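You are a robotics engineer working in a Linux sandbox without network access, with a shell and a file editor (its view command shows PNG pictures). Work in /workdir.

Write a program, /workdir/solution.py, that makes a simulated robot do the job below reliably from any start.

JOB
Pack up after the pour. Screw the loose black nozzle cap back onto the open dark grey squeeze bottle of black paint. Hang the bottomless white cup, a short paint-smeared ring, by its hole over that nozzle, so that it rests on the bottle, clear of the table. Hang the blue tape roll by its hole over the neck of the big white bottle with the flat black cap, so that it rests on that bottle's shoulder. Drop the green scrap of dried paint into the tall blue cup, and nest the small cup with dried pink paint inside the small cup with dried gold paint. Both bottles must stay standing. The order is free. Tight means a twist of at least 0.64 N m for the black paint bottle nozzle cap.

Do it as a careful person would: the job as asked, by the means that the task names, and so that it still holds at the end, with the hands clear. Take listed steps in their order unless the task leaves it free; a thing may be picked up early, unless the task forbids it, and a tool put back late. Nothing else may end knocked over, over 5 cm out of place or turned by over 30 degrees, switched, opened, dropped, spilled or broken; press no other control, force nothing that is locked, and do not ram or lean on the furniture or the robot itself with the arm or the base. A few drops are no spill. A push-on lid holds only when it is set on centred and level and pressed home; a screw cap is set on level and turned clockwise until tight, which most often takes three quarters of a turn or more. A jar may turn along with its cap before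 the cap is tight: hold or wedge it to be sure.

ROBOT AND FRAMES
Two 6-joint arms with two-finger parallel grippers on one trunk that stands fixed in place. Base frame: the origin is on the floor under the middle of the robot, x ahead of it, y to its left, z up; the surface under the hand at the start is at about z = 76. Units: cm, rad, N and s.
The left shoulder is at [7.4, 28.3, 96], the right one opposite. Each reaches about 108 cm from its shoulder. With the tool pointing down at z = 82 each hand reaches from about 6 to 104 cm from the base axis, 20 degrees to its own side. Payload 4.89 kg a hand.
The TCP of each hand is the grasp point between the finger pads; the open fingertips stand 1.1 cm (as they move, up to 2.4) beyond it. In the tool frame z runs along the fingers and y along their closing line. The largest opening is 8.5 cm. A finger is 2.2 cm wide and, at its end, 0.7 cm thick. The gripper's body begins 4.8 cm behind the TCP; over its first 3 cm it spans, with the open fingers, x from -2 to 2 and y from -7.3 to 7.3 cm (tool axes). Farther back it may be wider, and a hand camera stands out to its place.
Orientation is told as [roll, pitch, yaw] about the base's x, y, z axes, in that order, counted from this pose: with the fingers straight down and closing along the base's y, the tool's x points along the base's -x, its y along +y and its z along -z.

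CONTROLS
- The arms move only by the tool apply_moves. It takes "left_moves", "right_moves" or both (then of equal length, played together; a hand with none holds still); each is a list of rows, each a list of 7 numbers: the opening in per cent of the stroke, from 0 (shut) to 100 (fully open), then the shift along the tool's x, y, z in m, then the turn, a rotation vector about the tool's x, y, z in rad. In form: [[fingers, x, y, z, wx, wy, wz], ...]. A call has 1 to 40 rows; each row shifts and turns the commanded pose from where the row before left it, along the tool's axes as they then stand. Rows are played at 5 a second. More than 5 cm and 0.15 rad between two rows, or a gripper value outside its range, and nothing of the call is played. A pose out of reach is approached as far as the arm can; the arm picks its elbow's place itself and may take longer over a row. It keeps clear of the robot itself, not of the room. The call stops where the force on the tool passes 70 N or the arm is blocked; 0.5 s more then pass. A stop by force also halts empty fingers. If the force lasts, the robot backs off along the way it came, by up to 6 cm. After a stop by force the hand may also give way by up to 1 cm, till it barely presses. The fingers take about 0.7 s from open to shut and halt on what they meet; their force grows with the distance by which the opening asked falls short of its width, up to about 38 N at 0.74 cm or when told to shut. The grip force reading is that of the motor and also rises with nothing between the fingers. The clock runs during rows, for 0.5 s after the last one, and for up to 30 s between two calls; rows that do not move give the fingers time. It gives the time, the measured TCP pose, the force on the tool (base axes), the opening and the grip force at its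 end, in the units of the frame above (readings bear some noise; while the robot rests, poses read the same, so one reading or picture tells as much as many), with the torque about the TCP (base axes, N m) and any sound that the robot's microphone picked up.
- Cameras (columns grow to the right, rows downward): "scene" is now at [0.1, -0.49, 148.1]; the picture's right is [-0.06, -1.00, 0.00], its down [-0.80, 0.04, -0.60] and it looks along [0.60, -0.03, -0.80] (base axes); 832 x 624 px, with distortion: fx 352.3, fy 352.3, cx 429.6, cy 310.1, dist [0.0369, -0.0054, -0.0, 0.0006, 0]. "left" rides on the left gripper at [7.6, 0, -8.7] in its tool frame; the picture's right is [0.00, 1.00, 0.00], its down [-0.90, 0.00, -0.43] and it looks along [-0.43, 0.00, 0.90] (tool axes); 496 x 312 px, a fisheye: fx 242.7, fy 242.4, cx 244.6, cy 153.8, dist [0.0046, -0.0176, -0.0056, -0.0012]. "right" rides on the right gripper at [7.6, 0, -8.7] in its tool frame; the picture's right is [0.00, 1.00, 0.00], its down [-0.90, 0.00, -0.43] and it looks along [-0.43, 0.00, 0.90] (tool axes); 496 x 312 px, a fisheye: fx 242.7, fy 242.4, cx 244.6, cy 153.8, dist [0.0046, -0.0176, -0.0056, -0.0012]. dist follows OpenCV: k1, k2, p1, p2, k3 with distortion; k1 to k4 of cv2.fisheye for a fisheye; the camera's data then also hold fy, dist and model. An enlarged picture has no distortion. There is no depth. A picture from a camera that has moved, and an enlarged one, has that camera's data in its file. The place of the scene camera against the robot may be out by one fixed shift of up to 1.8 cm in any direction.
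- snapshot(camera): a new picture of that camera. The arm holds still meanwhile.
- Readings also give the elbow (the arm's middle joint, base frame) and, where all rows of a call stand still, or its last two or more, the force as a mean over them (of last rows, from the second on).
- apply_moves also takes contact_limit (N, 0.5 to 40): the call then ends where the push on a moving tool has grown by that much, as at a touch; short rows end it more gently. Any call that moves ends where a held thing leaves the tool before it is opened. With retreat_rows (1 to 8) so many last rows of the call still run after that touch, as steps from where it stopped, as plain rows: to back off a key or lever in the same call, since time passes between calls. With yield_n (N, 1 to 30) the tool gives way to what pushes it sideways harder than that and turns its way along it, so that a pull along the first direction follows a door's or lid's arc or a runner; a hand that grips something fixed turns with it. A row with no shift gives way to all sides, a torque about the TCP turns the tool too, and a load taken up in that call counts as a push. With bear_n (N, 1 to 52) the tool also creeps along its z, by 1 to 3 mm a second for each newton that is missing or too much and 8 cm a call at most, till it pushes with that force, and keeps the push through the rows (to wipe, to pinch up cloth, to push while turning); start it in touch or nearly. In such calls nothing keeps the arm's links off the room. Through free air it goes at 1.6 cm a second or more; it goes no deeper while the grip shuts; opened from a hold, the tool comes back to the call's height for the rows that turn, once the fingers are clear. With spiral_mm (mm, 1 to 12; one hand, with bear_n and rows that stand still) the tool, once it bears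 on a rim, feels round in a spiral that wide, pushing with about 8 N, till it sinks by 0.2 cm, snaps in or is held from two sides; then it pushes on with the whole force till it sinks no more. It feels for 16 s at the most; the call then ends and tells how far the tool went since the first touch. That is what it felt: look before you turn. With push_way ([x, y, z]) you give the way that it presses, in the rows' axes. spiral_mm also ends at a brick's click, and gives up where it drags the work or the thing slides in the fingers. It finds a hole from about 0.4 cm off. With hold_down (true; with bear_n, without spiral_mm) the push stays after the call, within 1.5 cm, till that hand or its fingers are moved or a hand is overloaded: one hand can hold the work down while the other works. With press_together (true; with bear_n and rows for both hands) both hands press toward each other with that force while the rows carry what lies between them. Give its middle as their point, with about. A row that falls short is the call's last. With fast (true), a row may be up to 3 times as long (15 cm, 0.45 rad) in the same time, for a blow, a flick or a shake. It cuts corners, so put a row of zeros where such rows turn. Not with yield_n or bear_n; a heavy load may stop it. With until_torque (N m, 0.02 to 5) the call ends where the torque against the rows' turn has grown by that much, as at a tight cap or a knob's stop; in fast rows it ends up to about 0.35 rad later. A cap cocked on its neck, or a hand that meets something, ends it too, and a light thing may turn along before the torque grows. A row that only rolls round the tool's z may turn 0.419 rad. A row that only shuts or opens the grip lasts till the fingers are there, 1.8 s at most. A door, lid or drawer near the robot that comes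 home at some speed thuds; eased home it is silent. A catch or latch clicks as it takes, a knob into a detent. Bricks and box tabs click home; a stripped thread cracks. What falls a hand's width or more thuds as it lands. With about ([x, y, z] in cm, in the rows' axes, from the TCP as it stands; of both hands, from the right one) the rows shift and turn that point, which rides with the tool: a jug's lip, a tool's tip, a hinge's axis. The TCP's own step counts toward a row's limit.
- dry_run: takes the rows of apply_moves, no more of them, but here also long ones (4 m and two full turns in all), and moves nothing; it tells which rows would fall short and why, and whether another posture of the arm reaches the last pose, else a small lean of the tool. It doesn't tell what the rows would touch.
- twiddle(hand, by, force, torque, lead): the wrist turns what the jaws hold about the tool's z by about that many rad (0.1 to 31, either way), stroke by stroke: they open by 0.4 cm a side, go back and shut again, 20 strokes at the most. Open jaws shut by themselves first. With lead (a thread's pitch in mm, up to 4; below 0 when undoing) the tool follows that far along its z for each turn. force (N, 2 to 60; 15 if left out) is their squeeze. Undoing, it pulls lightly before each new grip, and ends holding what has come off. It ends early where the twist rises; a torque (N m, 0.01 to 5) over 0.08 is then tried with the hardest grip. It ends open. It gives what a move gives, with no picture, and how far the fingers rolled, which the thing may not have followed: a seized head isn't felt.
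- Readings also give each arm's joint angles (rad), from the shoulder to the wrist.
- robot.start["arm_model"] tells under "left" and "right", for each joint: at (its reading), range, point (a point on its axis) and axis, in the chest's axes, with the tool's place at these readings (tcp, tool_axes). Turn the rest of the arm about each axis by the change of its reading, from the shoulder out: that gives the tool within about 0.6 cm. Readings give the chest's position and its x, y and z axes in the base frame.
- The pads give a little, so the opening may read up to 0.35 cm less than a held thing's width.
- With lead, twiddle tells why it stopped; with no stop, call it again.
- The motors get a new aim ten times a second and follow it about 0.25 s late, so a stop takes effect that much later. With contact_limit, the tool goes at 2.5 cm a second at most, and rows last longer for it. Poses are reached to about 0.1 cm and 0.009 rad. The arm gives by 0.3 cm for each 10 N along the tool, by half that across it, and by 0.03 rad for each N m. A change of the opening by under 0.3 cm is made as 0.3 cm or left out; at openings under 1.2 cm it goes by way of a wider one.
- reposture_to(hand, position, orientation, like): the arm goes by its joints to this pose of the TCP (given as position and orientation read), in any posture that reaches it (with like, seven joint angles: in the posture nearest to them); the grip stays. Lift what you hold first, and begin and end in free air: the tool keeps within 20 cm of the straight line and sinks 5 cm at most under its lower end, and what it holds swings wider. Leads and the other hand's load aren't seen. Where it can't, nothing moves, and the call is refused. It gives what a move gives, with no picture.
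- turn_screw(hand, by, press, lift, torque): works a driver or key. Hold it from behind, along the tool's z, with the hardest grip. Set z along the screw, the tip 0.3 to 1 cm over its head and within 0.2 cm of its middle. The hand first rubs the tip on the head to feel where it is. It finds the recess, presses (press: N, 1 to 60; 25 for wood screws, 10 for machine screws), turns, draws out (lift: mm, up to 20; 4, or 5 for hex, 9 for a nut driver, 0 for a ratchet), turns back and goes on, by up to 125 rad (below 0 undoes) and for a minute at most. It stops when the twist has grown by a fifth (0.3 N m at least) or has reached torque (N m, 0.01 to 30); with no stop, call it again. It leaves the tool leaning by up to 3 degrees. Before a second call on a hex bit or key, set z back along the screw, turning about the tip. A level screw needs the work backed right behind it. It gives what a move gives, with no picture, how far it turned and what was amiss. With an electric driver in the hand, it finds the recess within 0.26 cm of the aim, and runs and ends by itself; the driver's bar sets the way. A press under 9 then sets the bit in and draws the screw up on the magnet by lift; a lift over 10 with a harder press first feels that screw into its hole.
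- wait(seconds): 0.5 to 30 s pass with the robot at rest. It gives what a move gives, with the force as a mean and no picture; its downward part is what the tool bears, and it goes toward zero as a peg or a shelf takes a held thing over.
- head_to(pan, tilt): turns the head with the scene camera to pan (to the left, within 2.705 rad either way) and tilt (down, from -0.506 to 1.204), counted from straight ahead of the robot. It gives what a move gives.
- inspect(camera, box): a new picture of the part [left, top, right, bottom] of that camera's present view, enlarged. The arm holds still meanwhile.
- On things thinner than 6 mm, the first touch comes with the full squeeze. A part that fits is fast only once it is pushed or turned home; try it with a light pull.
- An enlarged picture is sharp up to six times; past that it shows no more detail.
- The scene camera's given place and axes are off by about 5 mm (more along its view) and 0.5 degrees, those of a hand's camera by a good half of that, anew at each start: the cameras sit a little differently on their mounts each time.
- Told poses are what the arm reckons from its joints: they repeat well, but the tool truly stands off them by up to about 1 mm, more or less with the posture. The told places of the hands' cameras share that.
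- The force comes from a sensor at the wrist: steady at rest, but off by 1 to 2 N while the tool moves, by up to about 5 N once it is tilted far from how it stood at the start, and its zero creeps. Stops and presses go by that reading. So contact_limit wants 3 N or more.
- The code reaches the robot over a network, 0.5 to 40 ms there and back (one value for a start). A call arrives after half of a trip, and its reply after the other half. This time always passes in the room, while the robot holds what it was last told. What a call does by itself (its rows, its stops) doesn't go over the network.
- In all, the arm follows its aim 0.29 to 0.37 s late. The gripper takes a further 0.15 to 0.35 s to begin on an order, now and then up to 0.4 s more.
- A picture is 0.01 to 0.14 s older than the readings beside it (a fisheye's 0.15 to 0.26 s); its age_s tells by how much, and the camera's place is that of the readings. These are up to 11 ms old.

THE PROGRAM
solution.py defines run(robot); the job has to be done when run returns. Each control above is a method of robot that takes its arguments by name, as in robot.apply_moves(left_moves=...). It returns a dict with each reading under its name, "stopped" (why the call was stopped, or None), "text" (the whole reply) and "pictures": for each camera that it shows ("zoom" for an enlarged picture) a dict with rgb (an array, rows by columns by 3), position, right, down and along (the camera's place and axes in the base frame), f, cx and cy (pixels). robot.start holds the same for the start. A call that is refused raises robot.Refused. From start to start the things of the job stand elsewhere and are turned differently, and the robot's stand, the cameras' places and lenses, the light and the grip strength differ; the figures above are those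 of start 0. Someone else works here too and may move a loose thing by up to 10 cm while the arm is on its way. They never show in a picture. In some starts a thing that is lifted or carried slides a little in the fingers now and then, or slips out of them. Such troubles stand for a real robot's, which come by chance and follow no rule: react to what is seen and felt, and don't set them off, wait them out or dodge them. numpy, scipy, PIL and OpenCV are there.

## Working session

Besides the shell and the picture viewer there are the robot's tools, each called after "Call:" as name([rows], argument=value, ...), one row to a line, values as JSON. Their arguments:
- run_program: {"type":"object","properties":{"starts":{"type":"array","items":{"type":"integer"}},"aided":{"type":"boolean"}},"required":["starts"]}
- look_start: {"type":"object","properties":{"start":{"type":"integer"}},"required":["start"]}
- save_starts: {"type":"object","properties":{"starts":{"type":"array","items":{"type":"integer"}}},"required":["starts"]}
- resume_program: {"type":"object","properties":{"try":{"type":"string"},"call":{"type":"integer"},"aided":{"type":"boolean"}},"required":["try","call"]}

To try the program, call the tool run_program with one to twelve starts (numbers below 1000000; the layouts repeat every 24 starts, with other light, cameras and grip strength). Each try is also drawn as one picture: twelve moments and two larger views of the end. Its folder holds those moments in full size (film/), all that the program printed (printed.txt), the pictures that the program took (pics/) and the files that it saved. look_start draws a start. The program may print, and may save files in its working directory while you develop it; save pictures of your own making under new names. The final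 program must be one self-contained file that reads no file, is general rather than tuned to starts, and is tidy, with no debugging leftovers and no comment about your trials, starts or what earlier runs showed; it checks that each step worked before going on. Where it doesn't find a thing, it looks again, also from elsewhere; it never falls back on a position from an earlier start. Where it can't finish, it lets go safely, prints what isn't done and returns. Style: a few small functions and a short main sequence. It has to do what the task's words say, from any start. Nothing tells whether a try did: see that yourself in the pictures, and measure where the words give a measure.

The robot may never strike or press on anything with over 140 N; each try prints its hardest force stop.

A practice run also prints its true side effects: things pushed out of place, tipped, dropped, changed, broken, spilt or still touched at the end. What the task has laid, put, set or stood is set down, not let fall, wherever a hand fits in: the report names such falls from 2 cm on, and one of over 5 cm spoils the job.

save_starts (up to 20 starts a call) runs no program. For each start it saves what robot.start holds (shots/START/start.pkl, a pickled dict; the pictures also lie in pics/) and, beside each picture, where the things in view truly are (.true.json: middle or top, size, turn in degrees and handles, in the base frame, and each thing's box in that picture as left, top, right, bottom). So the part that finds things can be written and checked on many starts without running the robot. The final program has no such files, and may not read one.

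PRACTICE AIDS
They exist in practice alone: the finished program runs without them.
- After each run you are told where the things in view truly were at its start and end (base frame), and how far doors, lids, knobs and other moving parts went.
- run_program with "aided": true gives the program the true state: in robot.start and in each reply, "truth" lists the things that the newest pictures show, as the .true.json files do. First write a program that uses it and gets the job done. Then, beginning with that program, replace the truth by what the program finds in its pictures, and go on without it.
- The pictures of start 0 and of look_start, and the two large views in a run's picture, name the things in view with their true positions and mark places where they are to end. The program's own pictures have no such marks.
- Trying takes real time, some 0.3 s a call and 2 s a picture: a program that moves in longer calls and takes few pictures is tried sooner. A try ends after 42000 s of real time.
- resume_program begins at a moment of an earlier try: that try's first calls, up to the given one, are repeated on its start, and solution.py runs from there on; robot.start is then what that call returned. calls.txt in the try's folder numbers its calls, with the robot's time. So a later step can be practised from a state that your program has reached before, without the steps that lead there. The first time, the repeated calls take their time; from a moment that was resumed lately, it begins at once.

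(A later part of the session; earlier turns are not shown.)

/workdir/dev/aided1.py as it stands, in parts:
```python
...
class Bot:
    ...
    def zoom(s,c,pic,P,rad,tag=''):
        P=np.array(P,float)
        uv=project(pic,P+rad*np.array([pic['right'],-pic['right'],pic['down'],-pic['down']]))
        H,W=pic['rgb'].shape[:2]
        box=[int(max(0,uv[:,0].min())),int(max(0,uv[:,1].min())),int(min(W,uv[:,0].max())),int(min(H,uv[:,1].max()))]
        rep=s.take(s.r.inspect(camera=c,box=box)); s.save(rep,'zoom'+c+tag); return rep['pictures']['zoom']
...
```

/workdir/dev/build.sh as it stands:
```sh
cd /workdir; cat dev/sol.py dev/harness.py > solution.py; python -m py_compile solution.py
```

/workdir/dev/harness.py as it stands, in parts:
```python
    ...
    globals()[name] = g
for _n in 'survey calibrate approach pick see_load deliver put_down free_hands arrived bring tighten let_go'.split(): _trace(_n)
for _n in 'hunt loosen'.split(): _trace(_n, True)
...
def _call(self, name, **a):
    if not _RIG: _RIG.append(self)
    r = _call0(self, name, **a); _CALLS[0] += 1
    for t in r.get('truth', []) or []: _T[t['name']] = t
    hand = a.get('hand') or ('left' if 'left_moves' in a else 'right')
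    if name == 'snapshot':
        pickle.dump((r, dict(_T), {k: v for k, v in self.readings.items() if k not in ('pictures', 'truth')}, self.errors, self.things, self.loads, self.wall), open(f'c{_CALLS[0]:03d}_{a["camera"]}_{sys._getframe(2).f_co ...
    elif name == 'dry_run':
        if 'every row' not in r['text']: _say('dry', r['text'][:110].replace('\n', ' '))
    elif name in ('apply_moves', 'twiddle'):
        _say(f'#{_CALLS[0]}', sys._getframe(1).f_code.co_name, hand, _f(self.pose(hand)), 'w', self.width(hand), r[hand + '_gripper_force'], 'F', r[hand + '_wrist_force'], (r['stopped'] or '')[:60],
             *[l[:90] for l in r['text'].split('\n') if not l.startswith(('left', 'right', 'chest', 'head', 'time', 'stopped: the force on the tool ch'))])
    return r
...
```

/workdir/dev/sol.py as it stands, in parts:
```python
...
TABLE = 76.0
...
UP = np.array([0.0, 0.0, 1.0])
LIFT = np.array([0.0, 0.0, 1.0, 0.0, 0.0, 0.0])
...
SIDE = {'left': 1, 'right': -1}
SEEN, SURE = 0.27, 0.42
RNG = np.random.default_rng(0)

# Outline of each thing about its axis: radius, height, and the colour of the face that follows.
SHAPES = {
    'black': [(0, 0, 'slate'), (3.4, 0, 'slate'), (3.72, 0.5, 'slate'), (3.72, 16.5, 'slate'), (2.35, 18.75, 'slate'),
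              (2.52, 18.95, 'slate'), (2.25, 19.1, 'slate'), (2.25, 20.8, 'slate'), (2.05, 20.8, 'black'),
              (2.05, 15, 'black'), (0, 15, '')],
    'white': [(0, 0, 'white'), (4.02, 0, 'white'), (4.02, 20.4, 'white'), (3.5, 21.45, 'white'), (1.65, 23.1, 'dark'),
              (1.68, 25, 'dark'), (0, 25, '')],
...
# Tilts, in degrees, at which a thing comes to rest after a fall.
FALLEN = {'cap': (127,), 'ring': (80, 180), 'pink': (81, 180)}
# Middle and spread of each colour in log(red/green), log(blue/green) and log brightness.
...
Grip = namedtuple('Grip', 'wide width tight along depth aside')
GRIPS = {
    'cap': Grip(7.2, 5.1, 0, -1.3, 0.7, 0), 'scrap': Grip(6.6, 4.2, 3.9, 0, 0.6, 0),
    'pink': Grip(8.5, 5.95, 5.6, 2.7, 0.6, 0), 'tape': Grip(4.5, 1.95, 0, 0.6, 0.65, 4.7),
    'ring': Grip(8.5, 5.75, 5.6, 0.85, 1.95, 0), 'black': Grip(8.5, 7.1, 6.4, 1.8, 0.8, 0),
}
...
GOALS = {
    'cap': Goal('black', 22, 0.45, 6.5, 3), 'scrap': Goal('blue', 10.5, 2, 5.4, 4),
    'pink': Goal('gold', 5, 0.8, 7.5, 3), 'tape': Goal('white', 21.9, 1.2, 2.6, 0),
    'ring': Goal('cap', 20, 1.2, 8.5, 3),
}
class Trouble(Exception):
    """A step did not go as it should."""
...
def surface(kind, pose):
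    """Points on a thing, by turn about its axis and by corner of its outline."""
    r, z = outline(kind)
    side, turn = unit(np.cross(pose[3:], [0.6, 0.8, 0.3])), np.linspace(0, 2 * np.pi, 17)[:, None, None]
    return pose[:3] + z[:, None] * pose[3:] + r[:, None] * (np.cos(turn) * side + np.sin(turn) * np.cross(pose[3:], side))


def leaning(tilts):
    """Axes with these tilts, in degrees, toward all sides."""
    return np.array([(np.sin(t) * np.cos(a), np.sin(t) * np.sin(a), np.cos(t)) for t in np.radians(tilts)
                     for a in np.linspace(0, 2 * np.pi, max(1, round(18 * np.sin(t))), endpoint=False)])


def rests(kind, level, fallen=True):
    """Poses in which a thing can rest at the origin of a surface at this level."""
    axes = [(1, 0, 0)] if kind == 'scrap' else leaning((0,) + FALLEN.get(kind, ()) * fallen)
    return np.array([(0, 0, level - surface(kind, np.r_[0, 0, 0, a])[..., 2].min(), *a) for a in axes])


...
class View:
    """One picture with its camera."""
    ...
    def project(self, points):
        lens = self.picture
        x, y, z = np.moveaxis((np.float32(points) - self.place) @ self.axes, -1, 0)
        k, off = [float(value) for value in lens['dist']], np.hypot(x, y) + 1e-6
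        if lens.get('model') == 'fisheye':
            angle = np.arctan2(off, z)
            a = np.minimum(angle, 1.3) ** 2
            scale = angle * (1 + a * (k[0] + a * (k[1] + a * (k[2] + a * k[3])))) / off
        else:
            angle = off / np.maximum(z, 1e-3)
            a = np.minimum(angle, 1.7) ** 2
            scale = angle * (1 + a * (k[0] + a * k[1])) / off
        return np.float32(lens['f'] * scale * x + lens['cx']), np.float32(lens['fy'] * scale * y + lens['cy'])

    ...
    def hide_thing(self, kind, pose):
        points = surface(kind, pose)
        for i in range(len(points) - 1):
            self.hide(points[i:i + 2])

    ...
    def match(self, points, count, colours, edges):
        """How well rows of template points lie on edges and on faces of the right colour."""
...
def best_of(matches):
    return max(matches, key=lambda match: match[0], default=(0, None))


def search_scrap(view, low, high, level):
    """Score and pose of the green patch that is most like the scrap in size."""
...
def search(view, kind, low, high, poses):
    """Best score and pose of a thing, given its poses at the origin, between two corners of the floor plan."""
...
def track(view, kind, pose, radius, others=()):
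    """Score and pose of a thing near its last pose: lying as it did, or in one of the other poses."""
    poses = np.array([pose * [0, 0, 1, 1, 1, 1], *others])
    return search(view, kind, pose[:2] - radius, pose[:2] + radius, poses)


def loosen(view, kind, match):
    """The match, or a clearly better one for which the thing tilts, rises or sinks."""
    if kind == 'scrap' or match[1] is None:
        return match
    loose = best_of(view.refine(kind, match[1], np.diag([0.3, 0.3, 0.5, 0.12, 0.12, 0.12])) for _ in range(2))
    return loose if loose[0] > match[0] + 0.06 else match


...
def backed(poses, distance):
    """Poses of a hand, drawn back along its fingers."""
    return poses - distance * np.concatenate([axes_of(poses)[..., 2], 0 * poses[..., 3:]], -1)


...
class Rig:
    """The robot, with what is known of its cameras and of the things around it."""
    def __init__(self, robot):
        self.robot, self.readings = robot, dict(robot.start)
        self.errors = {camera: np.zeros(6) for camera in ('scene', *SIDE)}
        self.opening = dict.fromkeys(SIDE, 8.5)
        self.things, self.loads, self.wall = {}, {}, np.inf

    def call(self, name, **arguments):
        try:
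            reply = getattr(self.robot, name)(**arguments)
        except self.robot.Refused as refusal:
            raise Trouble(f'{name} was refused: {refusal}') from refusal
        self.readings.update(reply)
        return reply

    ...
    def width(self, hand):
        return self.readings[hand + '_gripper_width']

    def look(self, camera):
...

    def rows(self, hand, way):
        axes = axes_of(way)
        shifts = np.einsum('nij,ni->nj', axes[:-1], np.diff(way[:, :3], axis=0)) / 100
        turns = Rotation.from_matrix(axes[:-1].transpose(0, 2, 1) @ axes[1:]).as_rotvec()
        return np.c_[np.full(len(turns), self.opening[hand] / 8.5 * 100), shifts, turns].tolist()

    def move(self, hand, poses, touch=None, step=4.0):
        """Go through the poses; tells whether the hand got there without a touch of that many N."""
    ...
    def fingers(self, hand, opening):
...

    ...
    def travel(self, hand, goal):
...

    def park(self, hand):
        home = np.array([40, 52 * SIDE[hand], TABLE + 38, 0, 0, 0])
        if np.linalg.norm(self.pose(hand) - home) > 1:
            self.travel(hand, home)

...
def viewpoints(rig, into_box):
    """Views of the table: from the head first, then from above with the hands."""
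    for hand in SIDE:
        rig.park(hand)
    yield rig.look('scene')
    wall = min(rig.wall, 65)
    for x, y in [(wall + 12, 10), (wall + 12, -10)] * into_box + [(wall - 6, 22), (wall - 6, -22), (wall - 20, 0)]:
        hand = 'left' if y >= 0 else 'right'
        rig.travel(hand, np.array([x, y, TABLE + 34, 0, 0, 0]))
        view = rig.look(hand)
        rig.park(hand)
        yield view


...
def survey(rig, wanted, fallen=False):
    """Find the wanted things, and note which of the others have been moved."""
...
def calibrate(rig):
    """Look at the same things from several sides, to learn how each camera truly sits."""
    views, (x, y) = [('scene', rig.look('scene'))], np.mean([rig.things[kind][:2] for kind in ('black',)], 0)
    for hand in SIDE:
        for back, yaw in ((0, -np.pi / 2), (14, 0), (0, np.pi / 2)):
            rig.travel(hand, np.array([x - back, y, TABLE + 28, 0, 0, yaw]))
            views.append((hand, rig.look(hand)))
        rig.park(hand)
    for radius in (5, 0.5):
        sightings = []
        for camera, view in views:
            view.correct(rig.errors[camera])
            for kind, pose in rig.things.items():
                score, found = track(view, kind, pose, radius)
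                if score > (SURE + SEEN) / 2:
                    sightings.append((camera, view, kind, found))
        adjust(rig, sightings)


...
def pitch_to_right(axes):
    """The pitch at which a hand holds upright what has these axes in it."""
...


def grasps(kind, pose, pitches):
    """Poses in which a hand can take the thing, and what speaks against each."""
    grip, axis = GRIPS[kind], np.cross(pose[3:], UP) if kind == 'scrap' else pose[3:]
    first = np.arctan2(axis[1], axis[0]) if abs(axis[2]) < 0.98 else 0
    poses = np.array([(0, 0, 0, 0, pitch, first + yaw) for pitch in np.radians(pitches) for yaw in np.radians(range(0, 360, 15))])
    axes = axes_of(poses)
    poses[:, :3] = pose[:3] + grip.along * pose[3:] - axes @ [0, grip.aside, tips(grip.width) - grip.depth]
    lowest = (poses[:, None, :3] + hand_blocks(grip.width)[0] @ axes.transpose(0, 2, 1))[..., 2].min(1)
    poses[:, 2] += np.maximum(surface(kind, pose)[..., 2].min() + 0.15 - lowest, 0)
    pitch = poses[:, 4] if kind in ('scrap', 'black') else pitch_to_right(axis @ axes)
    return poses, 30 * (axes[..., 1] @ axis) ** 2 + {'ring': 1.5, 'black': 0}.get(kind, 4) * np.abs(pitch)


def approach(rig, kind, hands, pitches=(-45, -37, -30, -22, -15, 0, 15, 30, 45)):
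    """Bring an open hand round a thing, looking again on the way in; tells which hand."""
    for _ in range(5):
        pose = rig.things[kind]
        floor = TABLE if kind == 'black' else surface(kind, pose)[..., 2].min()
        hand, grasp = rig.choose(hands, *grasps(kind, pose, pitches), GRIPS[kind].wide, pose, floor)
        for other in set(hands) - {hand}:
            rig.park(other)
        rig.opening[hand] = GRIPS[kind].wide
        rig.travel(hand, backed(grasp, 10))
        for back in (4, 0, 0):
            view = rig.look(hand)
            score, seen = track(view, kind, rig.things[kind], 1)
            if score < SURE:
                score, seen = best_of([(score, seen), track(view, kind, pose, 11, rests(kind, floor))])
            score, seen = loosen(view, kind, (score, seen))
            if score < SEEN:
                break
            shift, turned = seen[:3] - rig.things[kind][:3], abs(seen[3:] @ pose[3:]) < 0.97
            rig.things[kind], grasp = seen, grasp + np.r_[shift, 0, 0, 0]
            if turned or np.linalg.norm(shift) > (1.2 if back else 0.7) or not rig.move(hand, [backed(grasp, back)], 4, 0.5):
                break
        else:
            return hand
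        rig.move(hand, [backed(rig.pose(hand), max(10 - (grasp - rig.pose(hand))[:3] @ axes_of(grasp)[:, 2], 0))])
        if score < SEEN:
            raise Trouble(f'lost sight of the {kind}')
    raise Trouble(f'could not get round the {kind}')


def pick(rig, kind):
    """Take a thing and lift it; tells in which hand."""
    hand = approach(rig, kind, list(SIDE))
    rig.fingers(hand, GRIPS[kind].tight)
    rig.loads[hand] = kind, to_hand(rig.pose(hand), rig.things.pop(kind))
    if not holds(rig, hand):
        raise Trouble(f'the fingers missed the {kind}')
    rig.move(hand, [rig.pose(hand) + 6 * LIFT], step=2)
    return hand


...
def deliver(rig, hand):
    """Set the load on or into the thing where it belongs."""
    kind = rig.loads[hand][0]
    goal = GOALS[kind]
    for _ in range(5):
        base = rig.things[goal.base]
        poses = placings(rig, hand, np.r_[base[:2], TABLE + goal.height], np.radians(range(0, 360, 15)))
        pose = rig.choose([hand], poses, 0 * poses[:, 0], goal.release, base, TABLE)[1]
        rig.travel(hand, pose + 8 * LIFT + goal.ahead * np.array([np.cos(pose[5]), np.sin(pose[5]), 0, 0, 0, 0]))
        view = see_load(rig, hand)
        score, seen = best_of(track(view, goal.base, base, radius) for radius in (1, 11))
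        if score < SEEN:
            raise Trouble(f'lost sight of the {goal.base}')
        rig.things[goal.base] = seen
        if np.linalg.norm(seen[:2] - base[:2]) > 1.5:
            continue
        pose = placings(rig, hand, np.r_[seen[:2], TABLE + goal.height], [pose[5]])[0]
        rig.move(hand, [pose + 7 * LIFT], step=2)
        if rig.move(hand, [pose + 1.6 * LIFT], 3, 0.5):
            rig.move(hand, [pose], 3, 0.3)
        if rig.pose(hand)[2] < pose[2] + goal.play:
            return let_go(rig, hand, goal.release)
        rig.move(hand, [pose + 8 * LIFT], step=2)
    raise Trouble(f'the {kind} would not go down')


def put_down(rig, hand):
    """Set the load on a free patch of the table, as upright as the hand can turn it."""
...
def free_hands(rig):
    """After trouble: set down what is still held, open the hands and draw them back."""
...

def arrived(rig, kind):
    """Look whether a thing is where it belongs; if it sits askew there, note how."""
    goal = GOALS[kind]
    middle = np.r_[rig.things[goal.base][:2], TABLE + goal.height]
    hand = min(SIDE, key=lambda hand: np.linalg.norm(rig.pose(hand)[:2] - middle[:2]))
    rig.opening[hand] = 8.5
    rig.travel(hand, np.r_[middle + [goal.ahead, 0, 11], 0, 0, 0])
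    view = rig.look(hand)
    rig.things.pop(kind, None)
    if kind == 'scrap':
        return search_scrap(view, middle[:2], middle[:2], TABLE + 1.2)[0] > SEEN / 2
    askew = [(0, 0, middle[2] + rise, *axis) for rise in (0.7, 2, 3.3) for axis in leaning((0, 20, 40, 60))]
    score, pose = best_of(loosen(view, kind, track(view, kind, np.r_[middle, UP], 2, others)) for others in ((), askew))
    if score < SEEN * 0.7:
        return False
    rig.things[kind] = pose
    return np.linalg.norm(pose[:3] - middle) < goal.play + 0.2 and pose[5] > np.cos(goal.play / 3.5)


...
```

```bash
cd /workdir && cp dev/sol.py dev/sol_v0.py && cat > /tmp/edit.py <<'EOF'
import re
s=open('/workdir/dev/sol.py').read()
def rep(a,b,n=1):
    global s
    assert s.count(a)>=1,a
    s=s.replace(a,b) if n==0 else s.replace(a,b,n)
def block(start,end,new):
    global s
    i=s.index(start); j=s.index(end,i) if end else len(s)
    s=s[:i]+new+s[j:]
block("    'black': [(0, 0, 'slate')","    'white': [","""    'black': [(0, 0, 'slate'), (3.58, 0, 'slate'), (3.63, 16.6, 'slate'), (2.42, 18.9, 'slate'), (2.15, 19.1, 'slate'),
              (2.1, 20.8, 'black'), (2.05, 15, 'black'), (0, 15, '')],
""")
rep("FALLEN = {'cap': (127,), 'ring': (80, 180), 'pink': (81, 180)}","FALLEN = {'cap': (91, 127), 'ring': (99, 180), 'pink': (81, 180)}")
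rep("k, off = [float(value) for value in lens['dist']], np.hypot(x, y) + 1e-6","k, off = [float(value) for value in lens.get('dist', (0, 0))], np.hypot(x, y) + 1e-6")
rep("        return np.float32(lens['f'] * scale * x + lens['cx']), np.float32(lens['fy'] * scale * y + lens['cy'])",
    "        across, down = lens['f'] * scale * x, lens.get('fy', lens['f']) * scale * y\n        return np.float32(across + lens['cx']), np.float32(down + lens['cy'])")
rep("""    if kind == 'scrap' or match[1] is None:
        return match
""","""    if kind in ('scrap', 'black') or not 0 < match[0] < SURE + 0.06:
        return match
""")
rep("self.things, self.loads, self.wall = {}, {}, np.inf","self.things, self.loads, self.wall, self.tight = {}, {}, np.inf, False")
rep("""    def rows(self, hand, way):""","""    def zoom(self, point):
        \"\"\"An enlarged view from the head of what lies round a point.\"\"\"
        view = self.look('scene')
        size = np.array(view.free.shape[::-1])
        corner = np.clip(np.array(view.project(point)) - 0.2 * size, 0, 0.6 * size)
        box = np.r_[corner, corner + 0.4 * size].astype(int).tolist()
        return View(self.call('inspect', camera='scene', box=box)['pictures']['zoom'], self.errors['scene'])

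    def rows(self, hand, way):""")
rep("views, (x, y) = [('scene', rig.look('scene'))], np.mean([rig.things[kind][:2] for kind in ('black',)], 0)","views, (x, y) = [('scene', rig.look('scene'))], rig.things['black'][:2]")
rep("""    pitch = poses[:, 4] if kind in ('scrap', 'black') else pitch_to_right(axis @ axes)
    return poses, 30 * (axes[..., 1] @ axis) ** 2 + {'ring': 1.5, 'black': 0}.get(kind, 4) * np.abs(pitch)""",
"""    pitch = {'scrap': poses[:, 4], 'black': poses[:, 4] - poses[0, 4]}.get(kind, pitch_to_right(axis @ axes))
    return poses, 30 * (axes[..., 1] @ axis) ** 2 + (1.5 if kind == 'ring' else 4) * np.abs(pitch)""")
rep('''def pick(rig, kind):
    """Take a thing and lift it; tells in which hand."""
    hand = approach(rig, kind, list(SIDE))''','''def pick(rig, kind, hands=tuple(SIDE), pitches=PITCHES):
    """Take a thing and lift it; tells in which hand."""
    hand = approach(rig, kind, hands, pitches)''')
rep("def approach(rig, kind, hands, pitches=(-45, -37, -30, -22, -15, 0, 15, 30, 45)):","def approach(rig, kind, hands, pitches):")
rep("SEEN, SURE = 0.27, 0.42\n","SEEN, SURE = 0.27, 0.42\nPITCHES = (-45, -37, -30, -22, -15, 0, 15, 30, 45)\n")
rep("""            rig.move(hand, [pose], 3, 0.3)
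        if rig.pose(hand)[2] < pose[2] + goal.play:""","""            rig.move(hand, [pose], 3, 0.3)
        if kind == 'cap' and goal.play < rig.pose(hand)[2] - pose[2] < 1.6:
            rig.call('apply_moves', **{hand + '_moves': [[0] * 7] * 5}, bear_n=10, spiral_mm=5)
        if rig.pose(hand)[2] < pose[2] + goal.play:""")
block("def arrived(rig, kind):",None,'''def in_place(rig, kind):
    goal, pose = GOALS[kind], rig.things[kind]
    miss = pose[:3] - np.r_[rig.things[goal.base][:2], TABLE + goal.height]
    return np.linalg.norm(miss) < goal.play + 0.3 and abs(pose[5]) > np.cos(goal.play / 3.5)


def arrived(rig, kind):
    """Look whether a thing is where it belongs; if it sits askew there, note how."""
    goal = GOALS[kind]
    middle = np.r_[rig.things[goal.base][:2], TABLE + goal.height]
    rig.things.pop(kind, None)
    if kind == 'scrap':
        hand = min(SIDE, key=lambda hand: np.linalg.norm(rig.pose(hand)[:2] - middle[:2]))
        rig.opening[hand] = 8.5
        rig.travel(hand, np.r_[middle + [6, 0, 14], 0, 0, 0])
        return search_scrap(rig.look(hand), middle[:2], middle[:2], TABLE + 1.2)[0] > SEEN / 2
    rig.park(*SIDE)
    view = rig.zoom(middle)
    level = track(view, kind, np.r_[middle, UP], 2)
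    askew = [(0, 0, middle[2] + rise, *axis) for rise in (0.7, 2, 3.3) for axis in leaning((0, 20, 40, 60))]
    askew = loosen(view, kind, track(view, kind, np.r_[middle, UP], 2, askew))
    score, pose = askew if askew[0] > level[0] + 0.06 else level
    if score > SEEN:
        rig.things[kind] = pose
    return score > SEEN and in_place(rig, kind)


def screw_on(rig):
    """Hold the black bottle with the right hand; set the cap on it and turn it tight with the left."""
    approach(rig, 'black', ['right'], (-65, -55))
    rig.fingers('right', GRIPS['black'].tight)
    if not in_place(rig, 'cap'):
        deliver(rig, pick(rig, 'cap', ['left'], [0]))
    grasp = np.r_[rig.things['cap'][:2], TABLE + GOALS['cap'].height + 0.1, 0, 0, 0]
    rig.opening['left'] = GRIPS['cap'].wide
    rig.travel('left', grasp + 8 * LIFT)
    if not rig.move('left', [grasp], 4, 0.5):
        raise Trouble('the fingers met the cap')
    reply = rig.call('twiddle', hand='left', by=12, force=20, torque=0.85, lead=3)
    rig.tight = 'torque asked for' in reply['text']
    for hand in SIDE:
        rig.fingers(hand, 8.5)
        rig.move(hand, [backed(rig.pose(hand), 10)], step=2)
        rig.park(hand)


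def shift(rig, kind):
    """Take a thing to where it belongs, or set it upright if it lies too far over for that."""
    if kind == 'cap' and rig.things[kind][5] > 0.97:
        return screw_on(rig)
    hand = pick(rig, kind)
    if kind == 'cap' or kind != 'scrap' and abs(pitch_to_right(rig.loads[hand][1][3:])) > 0.82:
        return put_down(rig, hand)
    return deliver(rig, hand)


def bring(rig, kind):
    """Do one part of the job, over again after trouble; tells whether it is done."""
    for attempt in range(7):
        try:
            if attempt == 0 or kind not in rig.things:
                survey(rig, [kind], fallen=attempt > 0)
            if kind not in rig.things or GOALS[kind].base not in rig.things:
                return False
            shift(rig, kind)
        except Trouble as trouble:
            print(f'Trouble with the {kind}: {trouble}.')
            free_hands(rig)
        if arrived(rig, kind) and (rig.tight or kind != 'cap'):
            return True
    return False


def run(robot):
    rig, undone = Rig(robot), list(GOALS)
    try:
        rig.call('head_to', pan=0, tilt=0.9)
        survey(rig, [kind for kind in SHAPES if kind not in ('ring', 'scrap')])
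        calibrate(rig)
        for kind in GOALS:
            if GOALS[kind].base not in undone and bring(rig, kind):
                undone.remove(kind)
        rig.park(*SIDE)
    except Trouble as trouble:
        print(f'Giving up: {trouble}.')
        free_hands(rig)
    print('Not done: ' + ', '.join(undone) if undone else 'All done.')
''')
rep("""    def park(self, hand):
        home = np.array([40, 52 * SIDE[hand], TABLE + 38, 0, 0, 0])
        if np.linalg.norm(self.pose(hand) - home) > 1:
            self.travel(hand, home)""","""    def park(self, *hands):
        for hand in hands:
            home = np.array([40, 52 * SIDE[hand], TABLE + 38, 0, 0, 0])
            if np.linalg.norm(self.pose(hand) - home) > 1:
                self.travel(hand, home)""")
rep("""    for hand in SIDE:
        rig.park(hand)
    yield rig.look('scene')""","""    rig.park(*SIDE)
    yield rig.look('scene')""")
rep("""        for other in set(hands) - {hand}:
            rig.park(other)
""","""        rig.park(*set(hands) - {hand})
""")
open('/workdir/dev/sol.py','w').write(s)
h=open('/workdir/dev/harness.py').read()
h=h.replace("arrived bring tighten let_go","arrived bring screw_on let_go").replace("if name == 'snapshot':","if name in ('snapshot', 'inspect'):")
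open('/workdir/dev/harness.py','w').write(h)
EOF
python /tmp/edit.py && sh dev/build.sh && cat > dev/show.sh <<'EOF'
#!/bin/sh
# condensed log: show.sh rundir [from] [to]
grep -v -E "^ *(#[0-9]+ move .* F \[[^]]*\] *$|loosen|dry )" $1/log.txt | sed -e 's/ 0.00 0.00 1.00\]/]/; s/-0.00/0/g; s/0\.00/0/g; s/ tilt 0\/0//; s/stopped in row [0-9]* ([a-z]* hand): the force on the tool changed.*/TOUCH/' | cut -c1-170 | sed -n "${2:-1},${3:-400}p"
EOF
chmod +x dev/show.sh
```

```text
(no output)
```

Call:
run_program(starts=[0], aided=true)

```text
start 0: the program ran to its end; ended at 484 s after 275 calls; force stops 0; side effects: none; picture: runs/015_start0/film.png
truly, at the start (base frame, cm): black paint bottle middle [40.0, 10.0, 86.4], turned -90.0 degrees; bottomless plastic cup middle [85.0, 10.0, 86.8], turned -90.0 degrees; masking tape middle [35.0, -27.0, 77.2], turned -90.0 degrees; bottle of titanium white acrylic middle [42.0, -10.0, 88.4], turned -90.0 degrees; dried paint skin middle [28.9, 21.9, 76.6], turned 0.0 degrees; blue rinsing cup middle [42.0, 25.0, 81.5], turned -90.0 degrees; used cup with dried pink paint middle [29.0, 2.0, 79.0], turned -90.0 degrees; used cup with dried gold paint middle [29.0, -12.0, 79.0], turned -90.0 degrees; titanium white acrylic cap middle [42.0, -10.0, 100.3], turned -90.0 degrees; black paint bottle nozzle cap middle [39.0, 38.0, 78.3], turned -90.0 degrees
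truly, at the end (base frame, cm): black paint bottle middle [40.0, 10.0, 86.4], turned -91.0 degrees; bottomless plastic cup middle [40.0, 10.0, 96.0], turned -98.0 degrees; masking tape middle [42.0, -10.0, 98.2], turned -75.0 degrees; bottle of titanium white acrylic middle [42.0, -10.0, 88.4], turned -90.0 degrees; dried paint skin middle [42.2, 24.9, 77.0], turned 91.0 degrees; blue rinsing cup middle [42.0, 25.0, 81.5], turned -90.0 degrees; used cup with dried pink paint middle [28.9, -11.8, 81.1], turned -112.0 degrees; used cup with dried gold paint middle [28.9, -11.8, 79.0], turned -90.0 degrees; white mixing cup middle [60.0, -56.0, 80.8], turned -90.0 degrees; titanium white acrylic cap middle [42.0, -10.0, 100.3], turned -90.0 degrees; wooden stir stick middle [58.0, -67.0, 76.1], turned -8.0 degrees
truly, parts that move: paint spinner turns from 0 (shut) to 360 (open) degrees: -0 at the start, -0 to -0 on the way, 0 at the end
Trouble with the pink: could not get round the pink.
Trouble with the pink: could not get round the pink.
Trouble with the pink: could not get round the pink.
Trouble with the pink: no hand has room or reach.
Trouble with the ring: the fingers missed the ring.
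Trouble with the ring: the fingers missed the ring.
All done.
```

```bash
cd /workdir && dev/show.sh runs/015_start0 20 150
```

```text
bring (cap) #19 t=38
  survey ((cap)) #19 t=38
    hunt cap (0.62,[39.07 38.08 78.20]) ERR [0.07 0.08 -0.10]
  screw_on () #20 t=38
    approach (black,(right),(-65,-55)) #20 t=38
      choose (right,[39.52 9.49 88.54 0 -1.13 0.79]) room [1.23] wall 52.88
      track black 1 (0.46,[40.27 10.20 86.40]) ERR [0.27 0.20 0]
      track black 1 (0.44,[40.25 10.11 86.40]) ERR [0.25 0.11 0]
      track black 1 (0.34,[40.16 10.08 86.40]) ERR [0.16 0.08 0]
      track black 11 (0.35,[40.08 10 86.40]) ERR [0.08 0 0]
      -> right
    #29 fingers right [39.53 9.48 88.53 0.01 -1.14 0.78] w 7.2 38.3 F [1.7, 1.3, 0.7] 
    pick (cap,(left),(0)) #29 t=58
      approach (cap,(left),(0)) #29 t=58
        choose (left,[39.07 38.08 78.28 0 0 0.26]) room [2.12] wall 52.88
        track cap 1 (0.62,[39.17 37.93 78.20]) ERR [0.17 -0.07 -0.10]
        track cap 1 (0.63,[39.19 37.91 78.20]) ERR [0.19 -0.09 -0.10]
        track cap 1 (0.55,[39.11 37.87 78.20]) ERR [0.11 -0.13 -0.10]
        -> left
      #38 fingers left [39.11 37.92 78.29 0 0 0.26] w 5.04 37.7 F [0.1, -0.4, 0.8] 
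      -> left
    deliver (left) #39 t=72
      choose (left,[40.11 10.03 98.09 0 0 -0.52]) room [7.69] wall 52.88
      see_load (left) #41 t=77
        held [-0.07 -0.10 0.20 0.01 -0.01 -1.00] ERR [0.08 -0.13 -0.16]
      track black 1 (0.52,[40.12 9.88 86.40]) ERR [0.12 -0.12 0]
      track black 11 (0.52,[40.12 9.88 86.40]) ERR [0.12 -0.12 0]
      #45 move left [40.11 9.96 98.20 0 0 -0.52] w 5.04 37.3 F [-0.1, -0.7, -0.2] TOUCH
      let_go (left,6.50) #45 t=83
        #46 fingers left [40.10 9.95 98.29 0 0.01 -0.52] w 6.49 0.1 F [-0.1, -0.6, 0.1] 
    #50 screw_on left [40.05 9.93 97.92 0 0 -1.28] w 7.39 0.0 F [0.1, -0.5, -0.1] the twist at the wrist rose to the torque asked for fingers rolled: 5.253 strokes: 4 sto
    #51 fingers left [40.05 9.93 97.92 0 0 -1.28] w 8.53 0.1 F [0.3, -0.7, -0.1] 
    #54 fingers right [39.50 9.50 88.52 0 -1.13 0.78] w 8.53 0.1 F [1.3, 1.7, 0.8] 
  arrived (cap) #56 t=138
    track cap 2 (0.50,[39.85 9.97 98.00]) ERR [-0.15 -0.03 0.10]
    track cap 2 (0.52,[38.10 9.67 100]) ERR [-1.90 -0.33 2.10]
    -> True
  -> True
bring (scrap) #58 t=138
  survey ((scrap)) #58 t=138
    hunt scrap (0.58,[28.95 22.18 76.65 1.00 0.06 0]) ERR [0.05 0.28 0.05] tilt 90/0
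  pick (scrap) #59 t=138
    approach (scrap,(left,right),(-45,-37,-30,-22,-15,0,15,30)) #59 t=138
      choose (left,[28.95 22.18 78.37 0 0 -1.51]) room [2.28] wall 52.80
      track scrap 1 (0.58,[29.07 22.19 76.65 1.00 0.06 0]) ERR [0.17 0.29 0.05] tilt 90/0
      track scrap 1 (0.58,[28.93 22.14 76.65 1.00 0.07 0]) ERR [0.03 0.24 0.05] tilt 90/0
      track scrap 1 (0.58,[28.91 22.21 76.65 1.00 0.07 0]) ERR [0.01 0.31 0.05] tilt 90/0
      -> left
    #68 fingers left [28.89 22.14 78.44 0 0 -1.51] w 4.16 6.5 F [0.2, 0.4, 4.2] 
    -> left
  deliver (left) #69 t=154
    choose (left,[42.12 25.03 88.29 0 0 0]) room [5.18] wall 52.80
    see_load (left) #71 t=159
      track scrap 1 (0.55,[46.16 25.03 94.47 0.06 -1.00 0]) ERR [-0.24 -0.07 -0.03] tilt 90/0
      held [-0.05 -0.05 1.79 -0.06 -1.00 0] ERR [-0.24 -0.07 -0.03] tilt 90/0
    track blue 1 (0.68,[42.12 24.94 81.50]) ERR [0.12 -0.06 0]
    track blue 11 (0.68,[42.12 24.94 81.50]) ERR [0.12 -0.06 0]
    let_go (left,5.40) #75 t=165
      #76 fingers left [42.10 24.96 88.30 0 0 -0.01] w 5.4 0.0 F [-0.1, -0.9, 0.4] 
  arrived (scrap) #77 t=168
    -> True
  -> True
bring (pink) #79 t=170
  survey ((pink)) #79 t=170
    hunt pink (0.55,[29.20 2.12 78.95]) ERR [0.20 0.12 -0.05]
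  pick (pink) #81 t=173
    approach (pink,(left,right),(-45,-37,-30,-22,-15,0,15,30)) #81 t=173
      choose (left,[29.20 2.12 82.95 0 0 -0.79]) room [2.08] wall 52.88
      track pink 1 (0.57,[29.12 1.98 78.95]) ERR [0.12 -0.02 -0.05]
      track pink 1 (0.59,[29.07 1.93 78.95]) ERR [0.07 -0.07 -0.05]
      track pink 1 (0.59,[29.04 1.88 78.95]) ERR [0.04 -0.12 -0.05]
      -> left
    #90 fingers left [29.02 1.89 83.05 0 -0.01 -0.78] w 5.92 8.8 F [-0.3, -1.0, 3.0] 
    -> left
  deliver (left) #91 t=189
    choose (left,[29.07 -11.86 85.10 0 -0.01 -1.05]) room [1.98] wall 52.88
    see_load (left) #93 t=192
      held [-0.04 -0.10 4.33 -0.03 0 -1.00] ERR [-0.01 -0.28 -0.27] tilt 1/0
    track gold 1 (0.73,[28.97 -12.08 78.97]) ERR [-0.03 -0.08 -0.03]
    track gold 11 (0.70,[28.97 -12.10 78.97]) ERR [-0.03 -0.10 -0.03]
    let_go (left,7.50) #97 t=198
      #98 fingers left [28.92 -11.87 85.35 0.01 -0.02 -1.04] w 7.52 0.1 F [-0.1, -0.9, 0.4] 
  arrived (pink) #99 t=201
    track pink 2 (0.54,[28.94 -11.72 81.00]) ERR [0.04 0.08 -0.10]
    track pink 2 (0.63,[28.19 -10.93 84.30 -0.34 -0.03 0.94]) ERR [-0.71 0.87 3.20] tilt 20/0
    -> False
  pick (pink) #102 t=206
    approach (pink,(left,right),(-45,-37,-30,-22,-15,0,15,30)) #102 t=206
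      choose (right,[26.78 -11.07 88.04 0 -0.38 0.10]) room [8.16] wall 52.88
      track pink 1 (0.13,[28.54 -11.39 84.30 -0.32 -0.11 0.94]) ERR [-0.36 0.41 3.20] tilt 20/0
      track pink 11 (0.36,[31.76 -11.67 83.37 -0.99 0 0.16]) ERR [2.86 0.13 2.27] tilt 81/0
      choose (right,[28.25 -11.64 84.54 0 -0.79 -0.02]) room [1.04] wall 52.88
      track pink 1 (0.09,[31.27 -11.93 83.32 -0.99 0.04 0.11]) ERR [2.37 -0.13 2.22] tilt 84/0
      track pink 11 (0.31,[41.88 -17.40 83.17 0.16 0.97 0.16]) ERR [12.98 -5.60 2.07] tilt 81/0
      choose (right,[40.77 -15.25 84.89 0 -0.65 1.35]) room [1.79] wall 52.88
      track pink 1 (0.30,[40.95 -16.04 83.79 0.27 0.96 0.02]) ERR [12.05 -4.24 2.69] tilt 89/0
      track pink 11 (0.33,[30.85 -16.62 83.78 0 0 -1.00]) ERR [1.95 -4.82 2.68] tilt 180/0
      choose (right,[31.31 -17.42 83.11 0 0.79 -1.05]) room [1.81] wall 52.88
      track pink 1 (0.20,[30.86 -14.97 83.78 0 0 -1.00]) ERR [1.96 -3.17 2.68] tilt 180/0
      track pink 11 (0.57,[35.12 -26.20 83.78 0 0 -1.00]) ERR [6.22 -14.40 2.68] tilt 180/0
      choose (right,[35.58 -27.00 83.11 0 0.79 -1.05]) room [4.44] wall 52.88
      track pink 1 (0.47,[36.08 -28.26 83.78 0 0 -1.00]) ERR [7.18 -16.46 2.68] tilt 180/0
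      !! approach Trouble('could not get round the pink')
    !! pick Trouble('could not get round the pink')
  free_hands () #122 t=234
    #124 fingers right [39.96 -34.57 91.88 0.01 0.79 -1.04] w 8.53 0.1 F [-0.5, 1.0, -0.9] 
  arrived (pink) #126 t=245
    track pink 2 (0.48,[28.84 -11.71 81.00]) ERR [-0.06 0.09 -0.10]
    track pink 2 (0.62,[28.21 -10.95 84.30 -0.34 -0.03 0.94]) ERR [-0.69 0.85 3.20] tilt 20/0
    -> False
  pick (pink) #128 t=245
    approach (pink,(left,right),(-45,-37,-30,-22,-15,0,15,30)) #128 t=245
      choose (right,[26.80 -11.07 88.04 0 -0.38 0.09]) room [8.16] wall 52.88
      track pink 1 (0.14,[28.39 -11.09 84.30 -0.30 -0.17 0.94]) ERR [-0.51 0.71 3.20] tilt 20/0
      track pink 11 (0.41,[26.04 -11.65 83.74]) ERR [-2.86 0.15 2.64]
      choose (right,[26.04 -11.65 87.75 0 0 0.52]) room [4.70] wall 52.88
      track pink 1 (0.32,[27.38 -11.97 83.74]) ERR [-1.52 -0.17 2.64]
      track pink 11 (0.42,[31.65 -23.23 83.36 0.32 -0.93 0.16]) ERR [2.75 -11.43 2.26] tilt 81/0
      choose (right,[32.81 -26.63 84.71 0 0.79 -1.24]) room [4.70] wall 52.88
      track pink 1 (0.04,[33.28 -24.57 83.36 0.25 -0.95 0.16]) ERR [4.38 -12.77 2.26] tilt 81/0
      track pink 11 (0.38,[35.29 -28.71 83.73 0 0 -1.00]) ERR [6.39 -16.91 2.63] tilt 180/0
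      choose (right,[34.55 -27.53 83.56 0 0.79 2.17]) room [3.59] wall 52.88
      track pink 1 (0.43,[33.93 -26.18 84.85 0.03 0.23 -0.97]) ERR [5.03 -14.38 3.75] tilt 167/0
      choose (right,[34.16 -26.50 83.33 0 0.79 -1.07]) room [6.23] wall 52.88
      track pink 1 (0.41,[36.27 -29.61 84.63 0.09 -0.21 -0.97]) ERR [7.37 -17.81 3.53] tilt 167/0
      track pink 11 (0.46,[35.80 -28.21 84.01 0 0 -1.00]) ERR [6.90 -16.41 2.91] tilt 180/0
      !! approach Trouble('could not get round the pink')
    !! pick Trouble('could not get round the pink')
  free_hands () #148 t=277
    #150 fingers right [38.64 -34.50 92.43 0 0.79 -1.07] w 8.53 0.2 F [0.1, 1.3, -0.8] 
  arrived (pink) #152 t=288
```

```bash
cd /workdir && dev/show.sh runs/015_start0 1 1000 | sed -n '/^bring (tape/,$p'
```

```text
bring (tape) #199 t=361
  survey ((tape)) #199 t=361
    hunt tape (0.62,[35.09 -26.74 77.22]) ERR [0.09 0.26 0.02]
  pick (tape) #200 t=361
    approach (tape,(left,right),(-45,-37,-30,-22,-15,0,15,30)) #200 t=361
      choose (right,[35.09 -31.44 79.58 0 0 0]) room [11.01] wall 52.80
      track tape 1 (0.64,[35.16 -26.96 77.22]) ERR [0.16 0.04 0.02]
      track tape 1 (0.64,[35.11 -27.09 77.22]) ERR [0.11 -0.09 0.02]
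      track tape 1 (0.52,[35.10 -27.08 77.22]) ERR [0.10 -0.08 0.02]
      -> right
    #209 fingers right [35.07 -31.81 79.63 0 -0.01 -0.01] w 1.95 37.8 F [-0.7, -0.6, -0.1] 
    -> right
  deliver (right) #210 t=376
    choose (right,[43.19 -14.43 100.32 0 -0.01 0.26]) room [5.30] wall 52.80
    see_load (right) #212 t=379
      held [-0.10 4.63 2.55 -0.01 0 -1.00] ERR [0.12 0.01 -0.17]
    track white 1 (0.56,[42.12 -9.98 88.50]) ERR [0.12 0.02 0.10]
    track white 11 (0.56,[42.13 -9.96 88.50]) ERR [0.13 0.04 0.10]
    #216 move right [43.23 -14.49 100.55 0.01 -0.01 0.27] w 1.95 38.0 F [-0.7, -0.7, 0.4] TOUCH
    let_go (right,2.60) #216 t=386
      #217 fingers right [43.23 -14.49 100.55 0.01 -0.01 0.27] w 2.56 0.0 F [-0.3, -0.6, 0.1] 
  arrived (tape) #218 t=389
    track tape 2 (0.68,[42.17 -9.97 97.90]) ERR [0.17 0.03 -0.30]
    track tape 2 (0.68,[42.16 -9.97 97.90]) ERR [0.16 0.03 -0.30]
    -> True
  -> True
bring (ring) #221 t=392
  survey ((ring)) #221 t=392
    hunt ring (0.51,[85.26 10.26 86.78]) ERR [0.26 0.26 -0.02]
  pick (ring) #222 t=392
    approach (ring,(left,right),(-45,-37,-30,-22,-15,0,15,30)) #222 t=392
      choose (left,[85.26 10.26 87.62 0 0 -0.26]) room [11.10] wall 52.80
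      track ring 1 (0.55,[85.16 9.85 86.78]) ERR [0.16 -0.15 -0.02]
      track ring 1 (0.57,[85.15 9.84 86.78]) ERR [0.15 -0.16 -0.02]
      track ring 1 (0.60,[85.20 9.80 86.78]) ERR [0.20 -0.20 -0.02]
      -> left
    #231 fingers left [85.17 9.80 87.75 0 0 -0.26] w 5.67 2.1 F [0.2, -0.3, 1.8] 
    !! pick Trouble('the fingers missed the ring')
  free_hands () #231 t=406
    #233 fingers left [85.17 9.80 87.65 0 0 -0.26] w 7.69 0.0 F [0.2, -0.4, 0.3] 
  arrived (ring) #235 t=418
    track ring 2 (0.03,[38.83 9.80 96.00]) ERR [-46.17 -0.10 9.20]
    track ring 2 (0.06,[38.48 9.50 96.70 -0.34 0.03 0.94]) ERR [-46.52 -0.40 9.90] tilt 20/0
    -> False
  survey ((ring)) #237 t=418
    hunt ring (0.50,[85.23 10.19 86.78]) ERR [0.23 0.29 -0.02]
  pick (ring) #238 t=418
    approach (ring,(left,right),(-45,-37,-30,-22,-15,0,15,30)) #238 t=418
      choose (left,[85.23 10.19 87.62 0 0 -0.26]) room [11.10] wall 52.80
      track ring 1 (0.52,[85.27 9.54 86.78]) ERR [0.27 -0.36 -0.02]
      track ring 1 (0.54,[85.06 9.71 86.78]) ERR [0.06 -0.19 -0.02]
      track ring 1 (0.54,[85.08 9.70 86.78]) ERR [0.08 -0.20 -0.02]
      -> left
    #247 fingers left [85.04 9.68 87.67 0 0 -0.26] w 5.67 2.5 F [0.1, -0.5, 1.9] 
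    !! pick Trouble('the fingers missed the ring')
  free_hands () #247 t=435
    #249 fingers left [85.02 9.68 87.58 0 0 -0.26] w 7.69 0.1 F [0.3, -0.5, 0.2] 
  arrived (ring) #251 t=448
    track ring 2 (0.04,[38.89 9.92 96.00]) ERR [-46.11 0.22 9.20]
    track ring 2 (0.06,[38.45 9.45 96.70 -0.34 0.03 0.94]) ERR [-46.55 -0.25 9.90] tilt 20/0
    -> False
  survey ((ring)) #253 t=448
    hunt ring (0.51,[85.25 10.02 86.78]) ERR [0.25 0.32 -0.02]
  pick (ring) #254 t=448
    approach (ring,(left,right),(-45,-37,-30,-22,-15,0,15,30)) #254 t=448
      choose (left,[85.25 10.02 87.62 0 0 -0.26]) room [11.07] wall 52.80
      track ring 1 (0.52,[85.17 9.59 86.78]) ERR [0.17 -0.11 -0.02]
      track ring 1 (0.54,[85.08 9.58 86.78]) ERR [0.08 -0.12 -0.02]
      track ring 1 (0.60,[85.15 9.56 86.78]) ERR [0.15 -0.14 -0.02]
      -> left
    #263 fingers left [85.18 9.51 87.64 0 0 -0.27] w 5.71 1.9 F [0.1, -0.5, 2.0] 
    -> left
  deliver (left) #264 t=467
    choose (left,[39.87 9.92 96.86 0 0 -0.52]) room [6.92] wall 52.80
    see_load (left) #266 t=471
      held [-0.15 0.06 1.25 0 -0.01 -1.00] ERR [0.34 -0.13 -0.39] tilt 1/0
    track cap 1 (0.45,[39.85 10.03 98.00]) ERR [-0.15 0.03 0.10]
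    track cap 11 (0.38,[39.87 10.02 98.00]) ERR [-0.13 0.02 0.10]
    #270 move left [39.73 10.05 97.70 0 0.01 -0.52] w 6.19 25.7 F [0.4, -0.7, 0.2] TOUCH
    let_go (left,8.50) #270 t=477
      #271 fingers left [39.61 10.07 97.72 0 0 -0.52] w 8.53 0.1 F [0.2, -0.3, 0.3] 
  arrived (ring) #272 t=480
    track ring 2 (0.45,[40.12 10.03 96.00]) ERR [0.12 0.03 0] tilt 0/1
    track ring 2 (0.44,[40.13 10.08 96.00]) ERR [0.13 0.08 0] tilt 0/1
    -> True
  -> True
real 599 cpu 36 robot 483.6
```

View /workdir/runs/015_start0/film.png

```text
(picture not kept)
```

```bash
cd /workdir && for d in runs/010_start1 runs/010_start2 runs/010_start3 runs/011_start7 runs/011_start8 runs/011_start9 runs/011_start10; do grep -B1 -A0 "fingers 100" $d/verbose.txt | tail -2 | head -1 | cut -c1-170; grep "shut ring" $d/log.txt | tail -1; done; grep -n "#26[3-9]\|#27[0-2]" runs/015_start0/log.txt | cut -c1-150
```

```text
left want [49.8 14.9 95.5] at [49.81, 14.85, 96.9] [0.0, -0.522, -0.154] F [1.0, 1.0, 2.1] w 6.28 24.3 t 210.2
left want [44.8  4.9 95.5] at [44.84, 4.94, 96.88] [-0.002, -0.522, -0.267] F [-0.7, -1.4, 1.0] w 6.24 23.5 t 215.9
left want [39.7 14.7 95.5] at [39.74, 14.69, 96.87] [-0.003, -0.524, -0.167] F [1.5, 0.2, 0.8] w 6.29 19.2 t 209.2
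left want [50.1  5.  95.5] at [50.12, 4.98, 96.92] [0.0, -0.525, -0.256] F [0.3, 0.9, 1.8] w 6.24 21.2 t 231.3
  shut ring [0.4 0.  0.9] 0 5.72 3.1
left want [49.3  4.6 95.5] at [49.27, 4.58, 96.84] [0.002, -0.524, -0.256] F [0.2, 1.5, 0.9] w 6.27 20.4 t 231.7
  shut ring [ 0.4 -0.1  0.7] 0 5.76 3.6
left want [49.8 10.  95.5] at [49.69, 10.0, 96.88] [0.002, -0.523, -0.202] F [1.8, -1.6, 3.6] w 6.27 25.7 t 210.4
  shut ring [ 0.4 -0.1  0.9] 0 5.73 2.9
left want [49.8  5.  95.5] at [49.83, 5.04, 96.83] [0.001, -0.526, -0.255] F [-0.4, -0.1, 1.1] w 6.24 17.5 t 220.4
  shut ring [ 0.4 -0.1  0.8] 0 5.76 2.5
441:    #263 fingers left [85.18 9.51 87.64 0.00 0.00 -0.27] w 5.71 1.9 F [0.1, -0.5, 2.0] 
442:    #264 move left [85.15 9.51 93.63 0.00 0.00 -0.27] w 5.71 2.2 F [0.0, -0.8, -0.1] 
444:  deliver (left) #264 t=467
446:    #266 move left [42.48 8.40 104.86 0.00 -0.00 -0.52] w 5.71 2.0 F [0.0, -0.3, 0.1] 
447:    see_load (left) #266 t=471
451:    #268 move left [39.68 10.06 104.23 0.00 0.01 -0.53] w 5.71 1.8 F [0.3, -0.5, 0.2] 
452:    #269 move left [39.74 10.05 98.89 -0.01 0.01 -0.52] w 5.71 3.1 F [0.4, -0.6, 1.2] 
453:    #270 move left [39.73 10.05 97.70 0.00 0.01 -0.52] w 6.19 25.7 F [0.4, -0.7, 0.2] stopped in row 6 (left hand): the force on the tool changed 
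454:    let_go (left,8.50) #270 t=477
455:      #271 fingers left [39.61 10.07 97.72 0.00 0.00 -0.52] w 8.53 0.1 F [0.2, -0.3, 0.3] 
456:      #272 move left [39.69 10.08 105.74 0.00 0.00 -0.52] w 8.53 0.1 F [0.0, -0.4, -0.1] 
457:  arrived (ring) #272 t=480grep: runs/010_start1/log.txt: No such file or directory
grep: runs/010_start2/log.txt: No such file or directory
grep: runs/010_start3/log.txt: No such file or directory
```

```bash
cd /workdir && cat > dev/ed.py <<'EOF'
P='/workdir/dev/sol.py'
class E:
    def __init__(e,p=P): e.p=p; e.s=open(p).read()
    def rep(e,a,b):
        assert e.s.count(a)==1,(e.s.count(a),a); e.s=e.s.replace(a,b)
    def block(e,start,end,new):
        i=e.s.index(start); j=e.s.index(end,i+1) if end else len(e.s); e.s=e.s[:i]+new+e.s[j:]
    def func(e,name,new):
        import re
        m=re.search(r'^( *)def '+name+r'\(',e.s,re.M); ind=m.group(1)
        n=re.compile(r'\n+(?='+(ind+r'(def |@)|' if ind else '')+r'[^ \n])').search(e.s,m.end())
        e.s=e.s[:m.start()]+new.strip('\n')+(e.s[n.start():] if n else '\n')
    def save(e): open(e.p,'w').write(e.s)
EOF
cat > /tmp/edit.py <<'EOF'
import sys; sys.path.insert(0,'/workdir/dev')
from ed import E
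e=E()
e.rep("'ring': Grip(8.5, 5.75, 5.6, 0.85, 1.95, 0)","'ring': Grip(8.5, 5.75, 5.5, 0.85, 1.95, 0)")
e.func('holds','''
def holds(rig, hand):
    return hand in rig.loads and rig.width(hand) > 0.5 and rig.readings[hand + '_gripper_force'] > 0.9
''')
e.rep('''def adjust(rig, sightings):''','''def relocate(rig, view, kind):
    """Score and pose of a thing where it was last seen, or as far from there as someone may have moved it."""
    pose = rig.things[kind]
    match = track(view, kind, pose, 1)
    if match[0] > SURE:
        return match
    for other, place in rig.things.items():
        if np.linalg.norm(place[:2] - pose[:2]) > 4:
            view.hide_thing(other, place)
    rolled = rests(kind, surface(kind, pose)[..., 2].min()) if pose[5] < 0.97 else ()
    moved = track(view, kind, pose, 11, rolled)
    return moved if moved[0] > match[0] + 0.03 else match


def adjust(rig, sightings):''')
e.rep('''            score, seen = track(view, kind, rig.things[kind], 1)
            if score < SURE:
                score, seen = best_of([(score, seen), track(view, kind, pose, 11, rests(kind, floor))])
            score, seen = loosen(view, kind, (score, seen))
''','''            score, seen = loosen(view, kind, relocate(rig, view, kind))
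''')
e.rep("score, seen = best_of(track(view, goal.base, base, radius) for radius in (1, 11))","score, seen = relocate(rig, view, goal.base)")
e.rep('''    level = track(view, kind, np.r_[middle, UP], 2)
    askew = [(0, 0, middle[2] + rise, *axis) for rise in (0.7, 2, 3.3) for axis in leaning((0, 20, 40, 60))]
    askew = loosen(view, kind, track(view, kind, np.r_[middle, UP], 2, askew))
    score, pose = askew if askew[0] > level[0] + 0.06 else level
''','''    score, pose = track(view, kind, np.r_[middle, UP], goal.play)
    if score < SURE - 0.06:
        askew = [(0, 0, middle[2] + rise, *axis) for rise in (0.7, 2, 3.3) for axis in leaning((20, 40, 60))]
        askew = loosen(view, kind, track(view, kind, np.r_[middle, UP], 2, askew))
        score, pose = askew if askew[0] > score + 0.1 else (score, pose)
''')
e.save()
EOF
python /tmp/edit.py && sh dev/build.sh
```

```text
(no output)
```

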